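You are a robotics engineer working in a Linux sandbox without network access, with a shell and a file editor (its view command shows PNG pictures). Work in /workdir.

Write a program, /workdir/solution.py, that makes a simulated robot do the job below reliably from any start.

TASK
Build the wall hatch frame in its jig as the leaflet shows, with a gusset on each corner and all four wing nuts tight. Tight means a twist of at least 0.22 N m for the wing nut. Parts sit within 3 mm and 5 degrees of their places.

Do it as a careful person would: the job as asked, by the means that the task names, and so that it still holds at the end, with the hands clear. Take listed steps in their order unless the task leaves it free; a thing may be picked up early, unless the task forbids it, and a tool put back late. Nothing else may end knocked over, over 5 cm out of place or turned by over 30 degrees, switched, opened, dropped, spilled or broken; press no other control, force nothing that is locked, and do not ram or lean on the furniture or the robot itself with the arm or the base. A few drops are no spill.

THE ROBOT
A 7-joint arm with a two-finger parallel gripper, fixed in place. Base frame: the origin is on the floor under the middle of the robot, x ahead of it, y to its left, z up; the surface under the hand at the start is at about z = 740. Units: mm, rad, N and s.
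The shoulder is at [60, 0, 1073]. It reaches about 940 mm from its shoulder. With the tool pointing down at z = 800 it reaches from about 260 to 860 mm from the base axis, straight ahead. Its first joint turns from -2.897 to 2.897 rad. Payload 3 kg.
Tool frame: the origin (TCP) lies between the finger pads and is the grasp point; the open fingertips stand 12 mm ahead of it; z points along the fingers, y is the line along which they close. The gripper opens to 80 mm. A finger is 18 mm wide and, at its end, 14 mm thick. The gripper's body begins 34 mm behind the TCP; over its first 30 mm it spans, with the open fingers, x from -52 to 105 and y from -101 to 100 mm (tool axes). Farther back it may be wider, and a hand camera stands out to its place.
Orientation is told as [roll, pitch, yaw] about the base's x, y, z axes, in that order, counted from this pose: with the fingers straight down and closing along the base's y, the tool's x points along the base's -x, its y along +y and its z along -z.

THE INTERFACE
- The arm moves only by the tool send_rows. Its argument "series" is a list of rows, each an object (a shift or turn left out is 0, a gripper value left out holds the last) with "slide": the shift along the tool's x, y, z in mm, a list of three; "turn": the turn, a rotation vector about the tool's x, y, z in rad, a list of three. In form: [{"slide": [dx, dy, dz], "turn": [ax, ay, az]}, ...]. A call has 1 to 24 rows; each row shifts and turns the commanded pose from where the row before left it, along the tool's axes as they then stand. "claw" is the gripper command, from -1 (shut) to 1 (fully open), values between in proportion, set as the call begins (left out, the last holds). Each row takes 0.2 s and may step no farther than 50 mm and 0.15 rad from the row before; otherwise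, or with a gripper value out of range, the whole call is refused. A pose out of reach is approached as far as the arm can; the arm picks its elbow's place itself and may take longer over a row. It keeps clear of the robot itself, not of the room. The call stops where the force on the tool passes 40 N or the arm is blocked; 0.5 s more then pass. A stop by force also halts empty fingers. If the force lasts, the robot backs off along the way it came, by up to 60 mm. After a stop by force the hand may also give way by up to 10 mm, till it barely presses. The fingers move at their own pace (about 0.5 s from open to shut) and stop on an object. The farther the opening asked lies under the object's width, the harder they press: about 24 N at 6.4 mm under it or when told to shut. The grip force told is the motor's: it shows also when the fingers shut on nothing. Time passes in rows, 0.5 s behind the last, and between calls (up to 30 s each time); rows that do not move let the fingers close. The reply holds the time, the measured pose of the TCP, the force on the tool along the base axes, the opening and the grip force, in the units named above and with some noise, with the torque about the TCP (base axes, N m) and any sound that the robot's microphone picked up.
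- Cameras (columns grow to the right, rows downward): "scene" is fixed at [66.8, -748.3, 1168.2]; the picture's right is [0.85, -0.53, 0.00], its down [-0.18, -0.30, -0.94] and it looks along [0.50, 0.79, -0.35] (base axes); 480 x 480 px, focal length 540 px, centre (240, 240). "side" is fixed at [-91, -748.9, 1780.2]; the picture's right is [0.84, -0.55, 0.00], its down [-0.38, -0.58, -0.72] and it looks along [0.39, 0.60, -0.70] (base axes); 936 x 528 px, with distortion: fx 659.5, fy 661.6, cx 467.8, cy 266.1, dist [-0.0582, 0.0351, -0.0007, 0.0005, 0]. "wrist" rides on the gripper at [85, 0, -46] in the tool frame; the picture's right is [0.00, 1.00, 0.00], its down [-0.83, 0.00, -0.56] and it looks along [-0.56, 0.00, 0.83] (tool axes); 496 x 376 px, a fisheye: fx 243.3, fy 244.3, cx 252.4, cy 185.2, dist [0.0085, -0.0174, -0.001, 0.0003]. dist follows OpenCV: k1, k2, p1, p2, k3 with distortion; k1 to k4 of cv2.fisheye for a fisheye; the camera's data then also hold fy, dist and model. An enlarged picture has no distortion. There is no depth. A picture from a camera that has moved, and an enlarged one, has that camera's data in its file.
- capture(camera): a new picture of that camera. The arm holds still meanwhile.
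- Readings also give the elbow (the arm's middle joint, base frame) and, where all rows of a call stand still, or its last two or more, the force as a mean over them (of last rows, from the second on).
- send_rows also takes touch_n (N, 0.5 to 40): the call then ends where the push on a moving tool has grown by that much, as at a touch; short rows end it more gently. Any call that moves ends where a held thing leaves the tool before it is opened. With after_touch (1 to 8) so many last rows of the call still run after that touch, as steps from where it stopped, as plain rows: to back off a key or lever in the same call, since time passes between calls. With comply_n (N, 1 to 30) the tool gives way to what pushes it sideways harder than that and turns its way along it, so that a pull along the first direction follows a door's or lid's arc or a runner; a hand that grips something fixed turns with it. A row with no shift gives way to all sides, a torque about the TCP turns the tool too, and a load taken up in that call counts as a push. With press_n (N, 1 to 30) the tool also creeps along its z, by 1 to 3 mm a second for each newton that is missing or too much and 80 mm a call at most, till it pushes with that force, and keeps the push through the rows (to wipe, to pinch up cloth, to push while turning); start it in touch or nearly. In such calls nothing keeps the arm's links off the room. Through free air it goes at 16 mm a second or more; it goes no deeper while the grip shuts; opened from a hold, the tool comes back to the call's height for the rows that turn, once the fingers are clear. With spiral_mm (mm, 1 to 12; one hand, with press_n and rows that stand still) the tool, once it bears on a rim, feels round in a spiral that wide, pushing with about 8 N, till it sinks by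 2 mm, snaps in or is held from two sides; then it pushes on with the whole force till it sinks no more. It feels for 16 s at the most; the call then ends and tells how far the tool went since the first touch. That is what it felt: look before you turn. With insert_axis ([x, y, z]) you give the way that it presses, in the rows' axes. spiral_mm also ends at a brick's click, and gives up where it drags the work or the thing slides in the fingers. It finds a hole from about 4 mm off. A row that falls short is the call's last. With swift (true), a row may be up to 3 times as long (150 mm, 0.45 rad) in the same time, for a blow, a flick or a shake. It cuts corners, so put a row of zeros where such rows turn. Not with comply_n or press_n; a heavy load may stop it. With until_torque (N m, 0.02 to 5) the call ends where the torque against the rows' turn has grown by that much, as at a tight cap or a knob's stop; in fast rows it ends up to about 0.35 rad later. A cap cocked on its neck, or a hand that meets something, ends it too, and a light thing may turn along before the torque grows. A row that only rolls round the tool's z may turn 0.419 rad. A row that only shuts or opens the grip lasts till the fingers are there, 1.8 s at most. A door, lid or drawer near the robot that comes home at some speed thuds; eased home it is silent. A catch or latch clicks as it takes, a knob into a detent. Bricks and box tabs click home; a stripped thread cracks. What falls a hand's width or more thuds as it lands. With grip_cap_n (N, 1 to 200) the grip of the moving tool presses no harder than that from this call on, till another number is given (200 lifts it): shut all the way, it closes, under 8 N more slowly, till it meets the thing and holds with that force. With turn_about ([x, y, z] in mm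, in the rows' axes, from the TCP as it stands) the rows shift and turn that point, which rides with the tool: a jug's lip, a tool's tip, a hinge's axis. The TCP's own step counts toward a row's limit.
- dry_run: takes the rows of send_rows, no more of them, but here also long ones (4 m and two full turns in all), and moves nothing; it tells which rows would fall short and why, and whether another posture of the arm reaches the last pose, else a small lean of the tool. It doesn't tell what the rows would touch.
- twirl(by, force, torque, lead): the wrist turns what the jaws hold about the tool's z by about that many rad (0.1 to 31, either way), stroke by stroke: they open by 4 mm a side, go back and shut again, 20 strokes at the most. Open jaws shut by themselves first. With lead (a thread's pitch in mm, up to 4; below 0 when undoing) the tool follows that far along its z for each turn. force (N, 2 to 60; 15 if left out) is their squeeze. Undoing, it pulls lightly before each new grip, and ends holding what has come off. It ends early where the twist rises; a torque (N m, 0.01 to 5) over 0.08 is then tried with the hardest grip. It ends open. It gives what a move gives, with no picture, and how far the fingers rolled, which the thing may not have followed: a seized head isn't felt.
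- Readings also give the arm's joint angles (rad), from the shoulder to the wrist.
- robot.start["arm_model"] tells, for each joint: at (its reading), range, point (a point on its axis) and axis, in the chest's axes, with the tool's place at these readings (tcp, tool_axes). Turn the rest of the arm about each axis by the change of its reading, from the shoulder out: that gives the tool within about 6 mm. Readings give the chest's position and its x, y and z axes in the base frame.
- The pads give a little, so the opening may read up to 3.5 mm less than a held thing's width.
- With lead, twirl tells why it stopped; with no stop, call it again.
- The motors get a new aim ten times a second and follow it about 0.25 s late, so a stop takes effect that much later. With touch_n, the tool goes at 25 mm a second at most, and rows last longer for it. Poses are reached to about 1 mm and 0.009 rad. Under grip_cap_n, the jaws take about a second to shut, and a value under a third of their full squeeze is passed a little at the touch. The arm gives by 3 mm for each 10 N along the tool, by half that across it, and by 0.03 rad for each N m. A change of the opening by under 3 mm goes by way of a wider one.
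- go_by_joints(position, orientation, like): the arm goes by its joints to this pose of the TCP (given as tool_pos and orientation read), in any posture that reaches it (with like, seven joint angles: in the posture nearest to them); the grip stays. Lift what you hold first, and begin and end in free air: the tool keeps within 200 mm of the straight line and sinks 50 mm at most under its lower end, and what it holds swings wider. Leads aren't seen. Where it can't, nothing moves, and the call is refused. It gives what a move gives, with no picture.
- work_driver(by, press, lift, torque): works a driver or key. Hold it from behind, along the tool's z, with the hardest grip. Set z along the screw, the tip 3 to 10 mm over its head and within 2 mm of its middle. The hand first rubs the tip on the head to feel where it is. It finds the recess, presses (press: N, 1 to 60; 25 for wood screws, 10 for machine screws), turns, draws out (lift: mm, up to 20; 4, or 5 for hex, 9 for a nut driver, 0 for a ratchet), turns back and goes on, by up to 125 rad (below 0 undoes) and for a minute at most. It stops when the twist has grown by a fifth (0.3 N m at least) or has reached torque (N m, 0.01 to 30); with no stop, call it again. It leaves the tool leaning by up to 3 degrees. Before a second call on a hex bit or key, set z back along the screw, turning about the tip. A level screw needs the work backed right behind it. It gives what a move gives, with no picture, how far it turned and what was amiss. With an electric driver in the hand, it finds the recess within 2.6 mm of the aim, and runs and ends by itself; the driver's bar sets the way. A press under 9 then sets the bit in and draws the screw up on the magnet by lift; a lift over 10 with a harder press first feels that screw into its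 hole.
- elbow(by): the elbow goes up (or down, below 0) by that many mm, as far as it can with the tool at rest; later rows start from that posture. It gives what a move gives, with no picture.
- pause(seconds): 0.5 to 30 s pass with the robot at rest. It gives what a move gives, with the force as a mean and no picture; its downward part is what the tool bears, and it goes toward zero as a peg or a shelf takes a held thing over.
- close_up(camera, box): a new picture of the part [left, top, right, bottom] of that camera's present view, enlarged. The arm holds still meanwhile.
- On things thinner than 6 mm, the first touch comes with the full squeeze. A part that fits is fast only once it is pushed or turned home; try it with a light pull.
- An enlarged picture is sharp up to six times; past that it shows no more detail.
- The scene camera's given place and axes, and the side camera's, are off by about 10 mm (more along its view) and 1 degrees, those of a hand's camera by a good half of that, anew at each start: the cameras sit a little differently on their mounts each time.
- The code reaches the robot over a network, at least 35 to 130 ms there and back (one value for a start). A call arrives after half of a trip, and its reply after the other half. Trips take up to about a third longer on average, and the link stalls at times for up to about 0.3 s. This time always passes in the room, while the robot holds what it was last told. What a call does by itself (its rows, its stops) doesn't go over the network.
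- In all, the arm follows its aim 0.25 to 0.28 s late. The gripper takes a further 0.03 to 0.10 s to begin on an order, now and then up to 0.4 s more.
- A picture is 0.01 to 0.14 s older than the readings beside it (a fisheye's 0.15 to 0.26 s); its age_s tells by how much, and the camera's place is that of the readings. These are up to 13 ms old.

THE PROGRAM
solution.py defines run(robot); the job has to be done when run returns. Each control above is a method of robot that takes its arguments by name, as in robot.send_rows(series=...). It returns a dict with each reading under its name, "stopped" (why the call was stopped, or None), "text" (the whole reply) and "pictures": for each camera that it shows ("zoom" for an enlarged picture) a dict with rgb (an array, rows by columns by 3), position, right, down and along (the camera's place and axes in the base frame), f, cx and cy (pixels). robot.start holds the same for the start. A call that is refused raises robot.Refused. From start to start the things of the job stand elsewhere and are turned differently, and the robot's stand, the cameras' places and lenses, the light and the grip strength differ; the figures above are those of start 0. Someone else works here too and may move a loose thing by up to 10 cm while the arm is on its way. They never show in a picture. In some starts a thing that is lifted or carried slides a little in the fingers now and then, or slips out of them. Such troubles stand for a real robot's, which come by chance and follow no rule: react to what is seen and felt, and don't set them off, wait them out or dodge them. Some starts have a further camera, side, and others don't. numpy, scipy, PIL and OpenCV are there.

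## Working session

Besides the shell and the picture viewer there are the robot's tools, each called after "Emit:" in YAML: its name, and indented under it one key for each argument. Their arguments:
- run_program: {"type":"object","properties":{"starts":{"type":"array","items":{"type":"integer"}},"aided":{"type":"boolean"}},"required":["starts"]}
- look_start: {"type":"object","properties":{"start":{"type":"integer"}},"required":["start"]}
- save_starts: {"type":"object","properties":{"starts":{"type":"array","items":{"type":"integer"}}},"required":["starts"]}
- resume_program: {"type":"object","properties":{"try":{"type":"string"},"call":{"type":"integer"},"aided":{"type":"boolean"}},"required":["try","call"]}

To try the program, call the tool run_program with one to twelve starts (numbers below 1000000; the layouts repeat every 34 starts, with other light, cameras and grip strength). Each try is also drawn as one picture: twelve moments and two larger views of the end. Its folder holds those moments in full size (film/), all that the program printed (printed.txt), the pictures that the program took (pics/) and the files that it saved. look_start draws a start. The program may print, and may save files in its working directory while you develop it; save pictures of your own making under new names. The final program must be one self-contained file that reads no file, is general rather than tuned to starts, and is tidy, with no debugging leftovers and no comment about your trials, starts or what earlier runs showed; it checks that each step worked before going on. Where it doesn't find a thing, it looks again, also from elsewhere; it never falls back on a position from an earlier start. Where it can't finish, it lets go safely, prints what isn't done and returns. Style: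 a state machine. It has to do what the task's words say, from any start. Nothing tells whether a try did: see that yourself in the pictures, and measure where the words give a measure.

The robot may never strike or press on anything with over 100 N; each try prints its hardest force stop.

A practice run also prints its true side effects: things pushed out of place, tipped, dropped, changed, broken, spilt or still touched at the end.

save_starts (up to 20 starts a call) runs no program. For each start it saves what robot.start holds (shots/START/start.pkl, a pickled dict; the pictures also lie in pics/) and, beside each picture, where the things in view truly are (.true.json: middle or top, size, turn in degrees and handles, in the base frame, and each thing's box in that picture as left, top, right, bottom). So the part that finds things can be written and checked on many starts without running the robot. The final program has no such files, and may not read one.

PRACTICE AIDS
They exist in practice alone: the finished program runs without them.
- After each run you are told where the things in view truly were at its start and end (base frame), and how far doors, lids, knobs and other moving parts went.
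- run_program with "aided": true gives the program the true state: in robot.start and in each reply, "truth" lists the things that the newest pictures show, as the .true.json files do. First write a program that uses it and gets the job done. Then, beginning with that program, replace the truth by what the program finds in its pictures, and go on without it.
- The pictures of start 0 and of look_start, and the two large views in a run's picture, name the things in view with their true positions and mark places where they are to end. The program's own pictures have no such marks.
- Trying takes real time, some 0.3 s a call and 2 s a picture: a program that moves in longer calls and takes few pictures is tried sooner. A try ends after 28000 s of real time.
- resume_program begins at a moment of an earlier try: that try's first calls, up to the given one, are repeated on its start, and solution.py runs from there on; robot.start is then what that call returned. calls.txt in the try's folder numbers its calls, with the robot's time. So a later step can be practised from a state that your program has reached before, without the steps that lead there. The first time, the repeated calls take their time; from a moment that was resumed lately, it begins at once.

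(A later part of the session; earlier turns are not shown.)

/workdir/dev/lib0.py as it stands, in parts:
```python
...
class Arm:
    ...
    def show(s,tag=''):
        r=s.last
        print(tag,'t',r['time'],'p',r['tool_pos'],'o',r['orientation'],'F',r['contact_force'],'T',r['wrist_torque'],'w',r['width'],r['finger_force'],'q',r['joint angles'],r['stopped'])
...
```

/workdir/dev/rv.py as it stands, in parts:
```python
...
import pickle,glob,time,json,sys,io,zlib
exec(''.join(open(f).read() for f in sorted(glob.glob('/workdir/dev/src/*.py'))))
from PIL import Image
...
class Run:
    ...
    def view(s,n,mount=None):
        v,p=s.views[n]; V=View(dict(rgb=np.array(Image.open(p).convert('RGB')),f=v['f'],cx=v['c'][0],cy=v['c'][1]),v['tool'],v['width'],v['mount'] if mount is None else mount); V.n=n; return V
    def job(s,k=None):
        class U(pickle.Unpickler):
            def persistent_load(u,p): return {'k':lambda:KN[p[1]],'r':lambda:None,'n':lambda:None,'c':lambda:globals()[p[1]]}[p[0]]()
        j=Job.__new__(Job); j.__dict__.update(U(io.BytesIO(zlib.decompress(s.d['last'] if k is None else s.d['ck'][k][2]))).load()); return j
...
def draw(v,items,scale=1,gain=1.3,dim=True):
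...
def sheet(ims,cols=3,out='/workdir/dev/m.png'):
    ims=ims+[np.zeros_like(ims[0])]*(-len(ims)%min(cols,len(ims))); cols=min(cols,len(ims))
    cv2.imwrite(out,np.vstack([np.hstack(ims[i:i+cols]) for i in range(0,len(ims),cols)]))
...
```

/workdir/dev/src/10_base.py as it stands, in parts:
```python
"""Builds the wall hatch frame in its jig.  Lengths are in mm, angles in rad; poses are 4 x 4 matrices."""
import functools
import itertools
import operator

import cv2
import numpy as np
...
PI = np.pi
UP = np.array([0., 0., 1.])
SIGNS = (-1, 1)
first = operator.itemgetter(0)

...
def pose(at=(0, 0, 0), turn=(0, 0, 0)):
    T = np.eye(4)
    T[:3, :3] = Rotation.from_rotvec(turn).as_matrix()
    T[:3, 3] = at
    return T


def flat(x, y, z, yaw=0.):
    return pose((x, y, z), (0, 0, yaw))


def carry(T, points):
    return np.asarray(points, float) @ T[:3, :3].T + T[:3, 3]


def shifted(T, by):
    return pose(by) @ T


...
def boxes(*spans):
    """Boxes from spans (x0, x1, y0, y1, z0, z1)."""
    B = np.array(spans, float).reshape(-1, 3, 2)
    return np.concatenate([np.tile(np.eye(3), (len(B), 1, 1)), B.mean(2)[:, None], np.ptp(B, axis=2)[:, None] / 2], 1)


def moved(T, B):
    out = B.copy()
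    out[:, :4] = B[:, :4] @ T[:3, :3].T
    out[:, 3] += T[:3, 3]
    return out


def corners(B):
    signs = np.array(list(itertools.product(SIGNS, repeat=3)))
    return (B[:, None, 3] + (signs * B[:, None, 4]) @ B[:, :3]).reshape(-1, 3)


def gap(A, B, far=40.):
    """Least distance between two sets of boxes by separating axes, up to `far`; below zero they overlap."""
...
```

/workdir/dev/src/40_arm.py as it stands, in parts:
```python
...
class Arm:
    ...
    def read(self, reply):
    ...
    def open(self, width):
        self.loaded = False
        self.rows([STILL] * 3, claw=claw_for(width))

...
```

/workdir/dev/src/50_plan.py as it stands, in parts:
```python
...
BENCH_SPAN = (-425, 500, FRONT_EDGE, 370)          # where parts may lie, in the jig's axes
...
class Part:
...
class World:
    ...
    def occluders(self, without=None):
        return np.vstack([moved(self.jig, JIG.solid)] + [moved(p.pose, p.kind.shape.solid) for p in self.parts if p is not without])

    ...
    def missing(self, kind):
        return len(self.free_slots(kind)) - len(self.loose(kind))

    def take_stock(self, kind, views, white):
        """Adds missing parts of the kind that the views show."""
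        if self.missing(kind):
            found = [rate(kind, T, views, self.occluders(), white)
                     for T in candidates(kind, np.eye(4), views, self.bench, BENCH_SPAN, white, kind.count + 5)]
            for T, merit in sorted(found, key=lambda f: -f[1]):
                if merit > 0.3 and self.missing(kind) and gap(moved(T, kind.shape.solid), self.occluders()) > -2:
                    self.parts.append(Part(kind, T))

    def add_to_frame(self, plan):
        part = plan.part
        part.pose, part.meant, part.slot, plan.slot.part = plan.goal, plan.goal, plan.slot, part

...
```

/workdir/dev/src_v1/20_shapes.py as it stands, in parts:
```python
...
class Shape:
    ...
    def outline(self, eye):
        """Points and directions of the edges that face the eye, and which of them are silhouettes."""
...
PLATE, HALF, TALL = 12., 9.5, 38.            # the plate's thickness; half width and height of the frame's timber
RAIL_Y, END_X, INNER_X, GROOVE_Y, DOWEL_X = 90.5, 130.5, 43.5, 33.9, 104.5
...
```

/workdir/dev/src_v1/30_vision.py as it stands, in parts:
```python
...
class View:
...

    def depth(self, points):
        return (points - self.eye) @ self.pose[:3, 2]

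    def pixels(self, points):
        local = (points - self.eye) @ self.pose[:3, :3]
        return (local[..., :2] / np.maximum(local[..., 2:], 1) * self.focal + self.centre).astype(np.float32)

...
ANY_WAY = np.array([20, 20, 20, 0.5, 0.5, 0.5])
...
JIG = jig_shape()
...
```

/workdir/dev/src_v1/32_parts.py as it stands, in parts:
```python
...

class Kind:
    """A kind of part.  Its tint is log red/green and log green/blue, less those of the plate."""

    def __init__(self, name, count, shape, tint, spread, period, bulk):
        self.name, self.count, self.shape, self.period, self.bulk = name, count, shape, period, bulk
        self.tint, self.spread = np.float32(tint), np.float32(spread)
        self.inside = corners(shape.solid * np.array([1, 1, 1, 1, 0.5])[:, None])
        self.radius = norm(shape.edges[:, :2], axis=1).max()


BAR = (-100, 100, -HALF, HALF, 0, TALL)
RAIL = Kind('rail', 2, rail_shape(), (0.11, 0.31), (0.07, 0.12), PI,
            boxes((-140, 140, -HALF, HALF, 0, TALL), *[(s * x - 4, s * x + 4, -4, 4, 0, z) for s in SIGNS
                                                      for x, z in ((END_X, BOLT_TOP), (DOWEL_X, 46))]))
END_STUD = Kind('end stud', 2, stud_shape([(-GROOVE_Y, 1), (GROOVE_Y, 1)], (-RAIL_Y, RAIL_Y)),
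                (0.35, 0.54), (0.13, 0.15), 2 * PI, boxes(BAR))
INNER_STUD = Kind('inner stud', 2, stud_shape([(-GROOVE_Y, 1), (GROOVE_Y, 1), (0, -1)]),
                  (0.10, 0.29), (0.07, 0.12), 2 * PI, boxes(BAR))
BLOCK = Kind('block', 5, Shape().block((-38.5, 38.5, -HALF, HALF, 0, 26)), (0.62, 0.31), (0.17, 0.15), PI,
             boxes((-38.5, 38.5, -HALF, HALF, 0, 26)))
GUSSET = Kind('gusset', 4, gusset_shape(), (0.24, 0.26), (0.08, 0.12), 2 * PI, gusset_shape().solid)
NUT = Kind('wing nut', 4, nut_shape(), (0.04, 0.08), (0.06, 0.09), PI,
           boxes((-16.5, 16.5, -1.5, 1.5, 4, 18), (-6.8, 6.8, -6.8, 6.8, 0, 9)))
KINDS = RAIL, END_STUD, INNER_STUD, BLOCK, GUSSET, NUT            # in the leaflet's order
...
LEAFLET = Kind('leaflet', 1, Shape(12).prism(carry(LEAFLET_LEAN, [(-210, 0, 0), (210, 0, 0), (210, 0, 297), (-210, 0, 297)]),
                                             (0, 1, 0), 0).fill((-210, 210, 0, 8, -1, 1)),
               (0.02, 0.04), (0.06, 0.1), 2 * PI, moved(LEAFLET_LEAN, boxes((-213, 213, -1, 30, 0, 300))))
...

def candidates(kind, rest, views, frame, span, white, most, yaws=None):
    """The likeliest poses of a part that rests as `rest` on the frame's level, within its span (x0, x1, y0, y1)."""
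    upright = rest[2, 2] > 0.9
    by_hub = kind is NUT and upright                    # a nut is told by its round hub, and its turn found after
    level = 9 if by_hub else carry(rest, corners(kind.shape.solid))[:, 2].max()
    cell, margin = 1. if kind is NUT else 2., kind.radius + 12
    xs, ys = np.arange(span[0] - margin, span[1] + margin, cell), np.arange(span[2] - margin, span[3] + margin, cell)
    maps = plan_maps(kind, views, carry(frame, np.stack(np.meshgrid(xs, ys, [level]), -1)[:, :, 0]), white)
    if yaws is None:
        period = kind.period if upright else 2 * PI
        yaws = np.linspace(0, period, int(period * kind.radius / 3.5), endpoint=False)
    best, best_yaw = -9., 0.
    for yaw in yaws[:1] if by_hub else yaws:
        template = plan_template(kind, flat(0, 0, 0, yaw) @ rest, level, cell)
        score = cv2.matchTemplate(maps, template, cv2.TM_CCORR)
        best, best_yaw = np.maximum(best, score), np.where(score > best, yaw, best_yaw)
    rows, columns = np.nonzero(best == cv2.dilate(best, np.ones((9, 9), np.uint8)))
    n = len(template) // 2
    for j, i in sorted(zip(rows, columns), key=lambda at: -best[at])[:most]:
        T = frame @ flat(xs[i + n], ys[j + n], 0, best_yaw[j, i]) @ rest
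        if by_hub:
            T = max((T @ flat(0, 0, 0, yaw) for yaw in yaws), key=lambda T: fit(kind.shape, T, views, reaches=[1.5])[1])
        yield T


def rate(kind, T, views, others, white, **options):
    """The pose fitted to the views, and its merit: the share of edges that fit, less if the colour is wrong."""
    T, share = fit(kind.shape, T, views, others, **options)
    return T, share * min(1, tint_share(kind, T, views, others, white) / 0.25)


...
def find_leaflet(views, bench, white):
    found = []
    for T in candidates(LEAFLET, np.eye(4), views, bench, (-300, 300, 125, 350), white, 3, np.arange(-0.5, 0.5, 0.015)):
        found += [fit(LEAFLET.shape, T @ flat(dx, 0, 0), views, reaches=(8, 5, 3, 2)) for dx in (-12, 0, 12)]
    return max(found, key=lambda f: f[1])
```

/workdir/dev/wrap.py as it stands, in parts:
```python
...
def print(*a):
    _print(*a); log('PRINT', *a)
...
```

```bash
cd /workdir/dev; export OMP_NUM_THREADS=1 OPENBLAS_NUM_THREADS=1; rm -rf src_v2; cp -r src src_v2
python3 - <<'E'
import re
def sub(f,a,b,n=1):
    p='/workdir/dev/src/'+f; s=open(p).read(); assert s.count(a)>=1,(f,a); open(p,'w').write(s.replace(a,b) if n==0 else s.replace(a,b,n))
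sub('32_parts.py','''    """A kind of part.  Its tint is log red/green and log green/blue, less those of the plate."""

    def __init__(self, name, count, shape, tint, spread, period, bulk):
        self.name, self.count, self.shape, self.period, self.bulk = name, count, shape, period, bulk
''','''    """A kind of part.  Its tint is log red/green and log green/blue, less those of the plate.  Besides upright,
    it can rest as each of the `falls` leaves it: a yaw, then a roll about its length."""

    def __init__(self, name, count, shape, tint, spread, period, bulk, falls=()):
        self.name, self.count, self.shape, self.period, self.bulk = name, count, shape, period, bulk
        self.rests = [np.eye(4)] + [laid(pose(turn=(roll, 0, 0)) @ flat(0, 0, 0, yaw), bulk[:1]) for yaw, roll in falls]
''')
sub('32_parts.py','''class Kind:''','''def laid(T, B):
    """The pose T, moved so that the boxes lie on the level, along its x."""
    P = corners(moved(T, B))
    return shifted(T, (0, -P[:, 1].mean(), -P[:, 2].min()))


class Kind:''')
sub('32_parts.py','''BAR = (-100, 100, -HALF, HALF, 0, TALL)
''','''BAR = (-100, 100, -HALF, HALF, 0, TALL)
ON_SIDE, ON_OTHER_SIDE, ON_TOP = (0, -PI / 2), (PI, -PI / 2), (0, PI)
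''')
sub('32_parts.py','''(DOWEL_X, 46))]))''','''(DOWEL_X, 46))]), [ON_SIDE])''')
sub('32_parts.py','''2 * PI, boxes(BAR))''','''2 * PI, boxes(BAR), [ON_SIDE, ON_OTHER_SIDE, ON_TOP])''',0)
sub('32_parts.py','''boxes((-38.5, 38.5, -HALF, HALF, 0, 26)))''','''boxes((-38.5, 38.5, -HALF, HALF, 0, 26)), [ON_SIDE])''')
sub('32_parts.py','''boxes((-16.5, 16.5, -1.5, 1.5, 4, 18), (-6.8, 6.8, -6.8, 6.8, 0, 9)))''','''boxes((-6.8, 6.8, -6.8, 6.8, 0, 9), (-16.5, 16.5, -1.5, 1.5, 4, 18)), [ON_SIDE])''')
sub('32_parts.py','''def candidates(kind, rest, views, frame, span, white, most, yaws=None):
    """The likeliest poses of a part that rests as `rest` on the frame's level, within its span (x0, x1, y0, y1)."""''','''def candidates(kind, rest, views, frame, span, white, yaws=None):
    """Poses of a part that rests as `rest` on the frame's level, within its span (x0, x1, y0, y1): the likeliest first."""''')
sub('32_parts.py','''level = 9 if by_hub else''','''level = 8.5 if kind is NUT else''')
sub('32_parts.py','''key=lambda at: -best[at])[:most]:''','''key=lambda at: -best[at]):''')
sub('32_parts.py','''    for T in candidates(LEAFLET, np.eye(4), views, bench, (-300, 300, 125, 350), white, 3, np.arange(-0.5, 0.5, 0.015)):''','''    for T in islice(candidates(LEAFLET, np.eye(4), views, bench, (-300, 300, 125, 350), white, np.arange(-0.5, 0.5, 0.015)), 3):''')
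sub('10_base.py','''import operator
''','''import operator
from itertools import islice
''')
sub('50_plan.py','''    def take_stock(self, kind, views, white):
        """Adds missing parts of the kind that the views show."""
        if self.missing(kind):
            found = [rate(kind, T, views, self.occluders(), white)
                     for T in candidates(kind, np.eye(4), views, self.bench, BENCH_SPAN, white, kind.count + 5)]
            for T, merit in sorted(found, key=lambda f: -f[1]):
                if merit > 0.3 and self.missing(kind) and gap(moved(T, kind.shape.solid), self.occluders()) > -2:
                    self.parts.append(Part(kind, T))
''','''    def vacant(self, kind, T, overlap=2.5):
        return gap(moved(T, kind.shape.solid), np.vstack([self.fixed[:1], self.occluders()])) > -overlap

    def likeliest(self, kind, rest, views, white, height, most):
        poses = candidates(kind, rest, views, shifted(self.bench, height * UP), BENCH_SPAN, white)
        return list(islice((T for T in poses if self.vacant(kind, T, 9)), most))

    def take_stock(self, kind, views, white):
        """Adds the missing parts of the kind that stand upright on the bench."""
        found = [rate(kind, T, views, self.occluders(), white)
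                 for T in self.likeliest(kind, np.eye(4), views, white, 0, kind.count + 5)]
        for T, merit in sorted(found, key=second, reverse=True):
            if merit > 0.3 and self.missing(kind) and self.vacant(kind, T):
                self.parts.append(Part(kind, T))

    def find_stray(self, kind, views, white, chance):
        """Adds a missing part that may lie in any way and on anything.  Tells whether there was one."""
        others, middle = self.occluders(), kind.inside.mean(0)

        def rated(T):
            T, merit = rate(kind, T, views, others, white, freedom=ANY_WAY, reaches=(6, 4, 2.5, 1.2))
            return T, merit * self.vacant(kind, T)

        def jolted(T):
            turn = chance.normal(size=3) * (0.35, 8 / kind.radius, 4 / kind.radius)
            return T @ pose(middle + chance.normal(size=3) * kind.radius ** 0.4, turn) @ pose(-middle)

        found = [rated(T) for rest in kind.rests for height in (0, 12, 28, 50)
                 for T in self.likeliest(kind, rest, views, white, height, 3)]
        for kept in 16, 10, 6, 4, 3, 2:
            found = [max([best] + [rated(jolted(best[0])) for _ in range(8)], key=second)
                     for best in sorted(found, key=second, reverse=True)[:kept]]
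        T, merit = max(found, key=second)
        if merit > 0.35:
            self.parts.append(Part(kind, T))
        return merit > 0.35
''')
sub('10_base.py','first = operator.itemgetter(0)','first, second = operator.itemgetter(0), operator.itemgetter(1)')
E
cat > c3.py <<'E'
from rv import *
R=Run('022_start6'); j=R.job(55); w=j.world
for lo,hi in ((170,186),(186,202),(202,218)):
    ns=[n for n in R.views if lo<n<=hi]; V=[R.view(n) for n in ns]
    for seed in range(2):
        t=time.time(); ok=w.find_stray(INNER_STUD,V,j.white,np.random.default_rng(seed))
        if ok:
            p=w.parts.pop(); L=inv(j.jig)@p.pose; print(carry(L,(0,0,19)),L[:3,0],L[:3,2],round(rate(p.kind,p.pose,V,w.occluders(),j.white)[1],2),round(time.time()-t))
        else: print('none',time.time()-t)
sheet([draw(v,[(INNER_STUD.shape,p.pose)]) for v in V[-3:]],3)
E
python3 c3.py
```

```text
[264.109 -48.26    9.778] [-0.051 -0.999  0.016] [ 0.755 -0.028  0.655] 0.65 62
[ -14.6   -100.27    77.109] [ 1.    -0.003  0.018] [-0.018 -0.094  0.995] 0.47 57
[-39.043 -95.087  61.616] [ 1.    -0.    -0.001] [-0.001  0.256 -0.967] 0.49 60
[ -38.951 -100.681   67.992] [ 1.     0.003 -0.024] [-0.024  0.033 -0.999] 0.45 59
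[ 408.517 -142.589    8.891] [-0.012  1.     0.011] [ 0.446  0.015 -0.895] 0.44 58
[ 400.58  -143.142    5.447] [-0.021  1.     0.02 ] [ 0.038  0.021 -0.999] 0.4 59
```

View /workdir/dev/m.png

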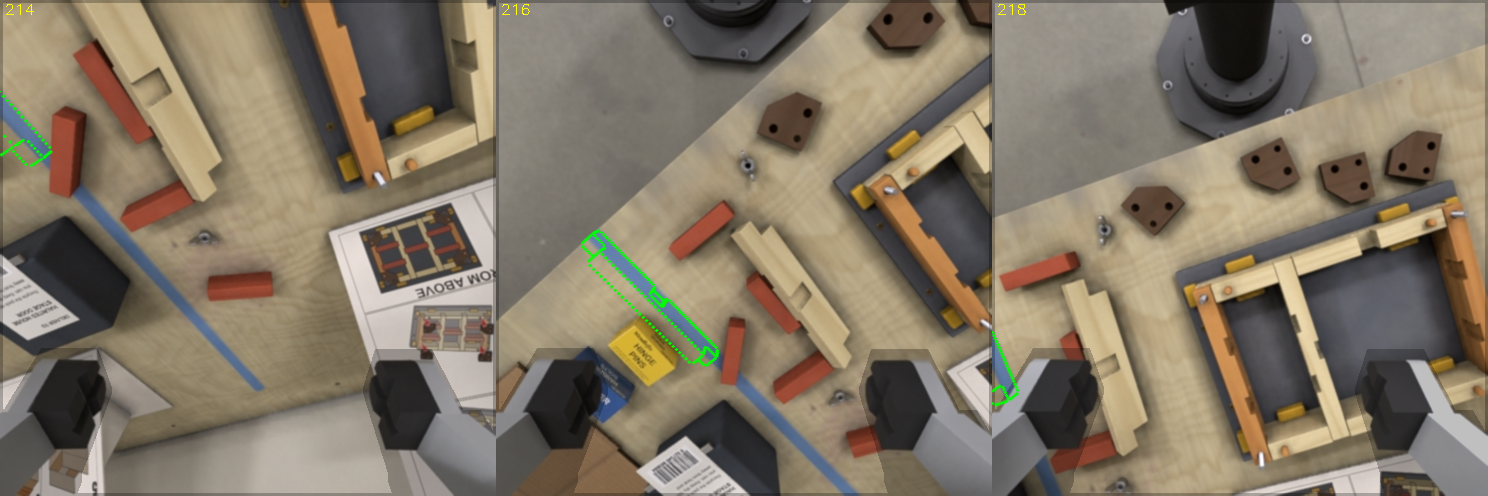

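```bash
cd /workdir/dev; export OMP_NUM_THREADS=1 OPENBLAS_NUM_THREADS=1
cat > ed.py <<'E'
def sub(f,a,b,n=1):
    p='/workdir/dev/src/'+f; s=open(p).read(); assert s.count(a)>=1,(f,a); open(p,'w').write(s.replace(a,b) if n==0 else s.replace(a,b,n))
def between(f,a,b,new):
    """replaces from the start of a up to (not including) b"""
    p='/workdir/dev/src/'+f; s=open(p).read(); i=s.index(a); j=s.index(b,i+1) if b else len(s); open(p,'w').write(s[:i]+new+s[j:])
E
python3 - <<'E'
from ed import *
sub('30_vision.py','''    def depth(self, points):''','''    def without(self, things):
        """This view, blind to the edges of these shapes at these poses."""
        view = copy.copy(self)
        view.free = self.free.copy()
        for shape, T in things:
            P, along, _ = shape.outline(carry(inv(T), self.eye))
            ends = carry(T, np.stack([P - shape.pitch * along, P + shape.pitch * along], 1))
            cv2.polylines(view.free, np.round(self.pixels(ends)).astype(np.int32), False, 0, 5)
        return view

    def depth(self, points):''')
sub('10_base.py','import functools','import copy\nimport functools')
between('50_plan.py','    def vacant(','    def add_to_frame','''    def room(self, kind, T):
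        """How far a part at T is from the nearest thing; below zero it would be in it."""
        return gap(moved(T, kind.shape.solid), np.vstack([self.fixed[:1], self.occluders()]))

    def likeliest(self, kind, rest, views, white, span, height, most):
        poses = candidates(kind, rest, views, shifted(self.bench, height * UP), span, white)
        return list(islice((T for T in poses if self.room(kind, T) > -9), most))

    def take_stock(self, kind, views, white):
        """Adds the missing parts of the kind that stand upright on the bench."""
        found = [rate(kind, T, views, self.occluders(), white)
                 for T in self.likeliest(kind, np.eye(4), views, white, BENCH_SPAN, 0, kind.count + 5)]
        for T, merit in sorted(found, key=second, reverse=True):
            if merit > 0.3 and self.missing(kind) and self.room(kind, T) > -2.5:
                self.parts.append(Part(kind, T))

    def find_stray(self, kind, views, white, span, chance):
        """The likeliest pose and its merit of a part that may lie in any way and on anything."""
        others, middle = self.occluders(), kind.inside.mean(0)
        views = [view.without([(JIG, self.jig)] + [(p.kind.shape, p.pose) for p in self.parts]) for view in views]

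        def rated(T):
            T, merit = rate(kind, T, views, others, white, freedom=ANY_WAY, reaches=(6, 4, 2.5, 1.2))
            return T, merit / (1 + (self.room(kind, T) / 7) ** 4)

        def jolted(T):
            turn = chance.normal(size=3) * (0.5, 6 / kind.radius, 3 / kind.radius)
            return T @ pose(middle + chance.normal(size=3) * (kind.radius / 12, 3, 3), turn) @ pose(-middle)

        found = [rated(T) for rest in kind.rests for height in (0, 12, 28, 50)
                 for T in self.likeliest(kind, rest, views, white, span, height, 3)]
        for kept in 24, 14, 8, 5, 3, 2:
            found = [max([best] + [rated(jolted(best[0])) for _ in range(8)], key=second)
                     for best in sorted(found, key=second, reverse=True)[:kept]]
        return max(found, key=second, default=(None, 0))

''')
E
cat > c3.py <<'E'
from rv import *
R=Run('022_start6'); j=R.job(55); w=j.world
for lo,hi in ((170,186),(186,202),(202,218)):
    ns=[n for n in R.views if lo<n<=hi]; V=[R.view(n) for n in ns]
    for seed,span in enumerate([(219-130,219+130,-41-130,-41+130),BENCH_SPAN]):
        t=time.time(); T,m=w.find_stray(INNER_STUD,V,j.white,span,np.random.default_rng(seed))
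        L=inv(j.jig)@T; print(carry(L,(0,0,19)),L[:3,0],L[:3,2],round(m,2),round(w.room(INNER_STUD,T),1),round(time.time()-t))
        if seed==0: U=T
sheet([draw(v,[(INNER_STUD.shape,U)]) for v in V[-3:]],3)
E
python3 c3.py
```

```text
[264.247 -47.202   6.427] [-0.057 -0.998 -0.008] [ 0.749 -0.048  0.661] 0.74 -3.9 36
[264.253 -47.216   6.448] [-0.057 -0.998 -0.008] [ 0.749 -0.048  0.661] 0.74 -3.9 61
[263.853 -47.37    7.129] [-0.058 -0.998 -0.002] [ 0.742 -0.045  0.669] 0.75 -3.2 35
[263.848 -47.371   7.119] [-0.058 -0.998 -0.002] [ 0.742 -0.044  0.669] 0.75 -3.2 59
[263.968 -47.319   6.775] [-0.056 -0.998 -0.008] [ 0.75  -0.047  0.659] 0.74 -3.6 29
[263.961 -47.26    6.714] [-0.056 -0.998 -0.007] [ 0.752 -0.047  0.658] 0.74 -3.6 52
```

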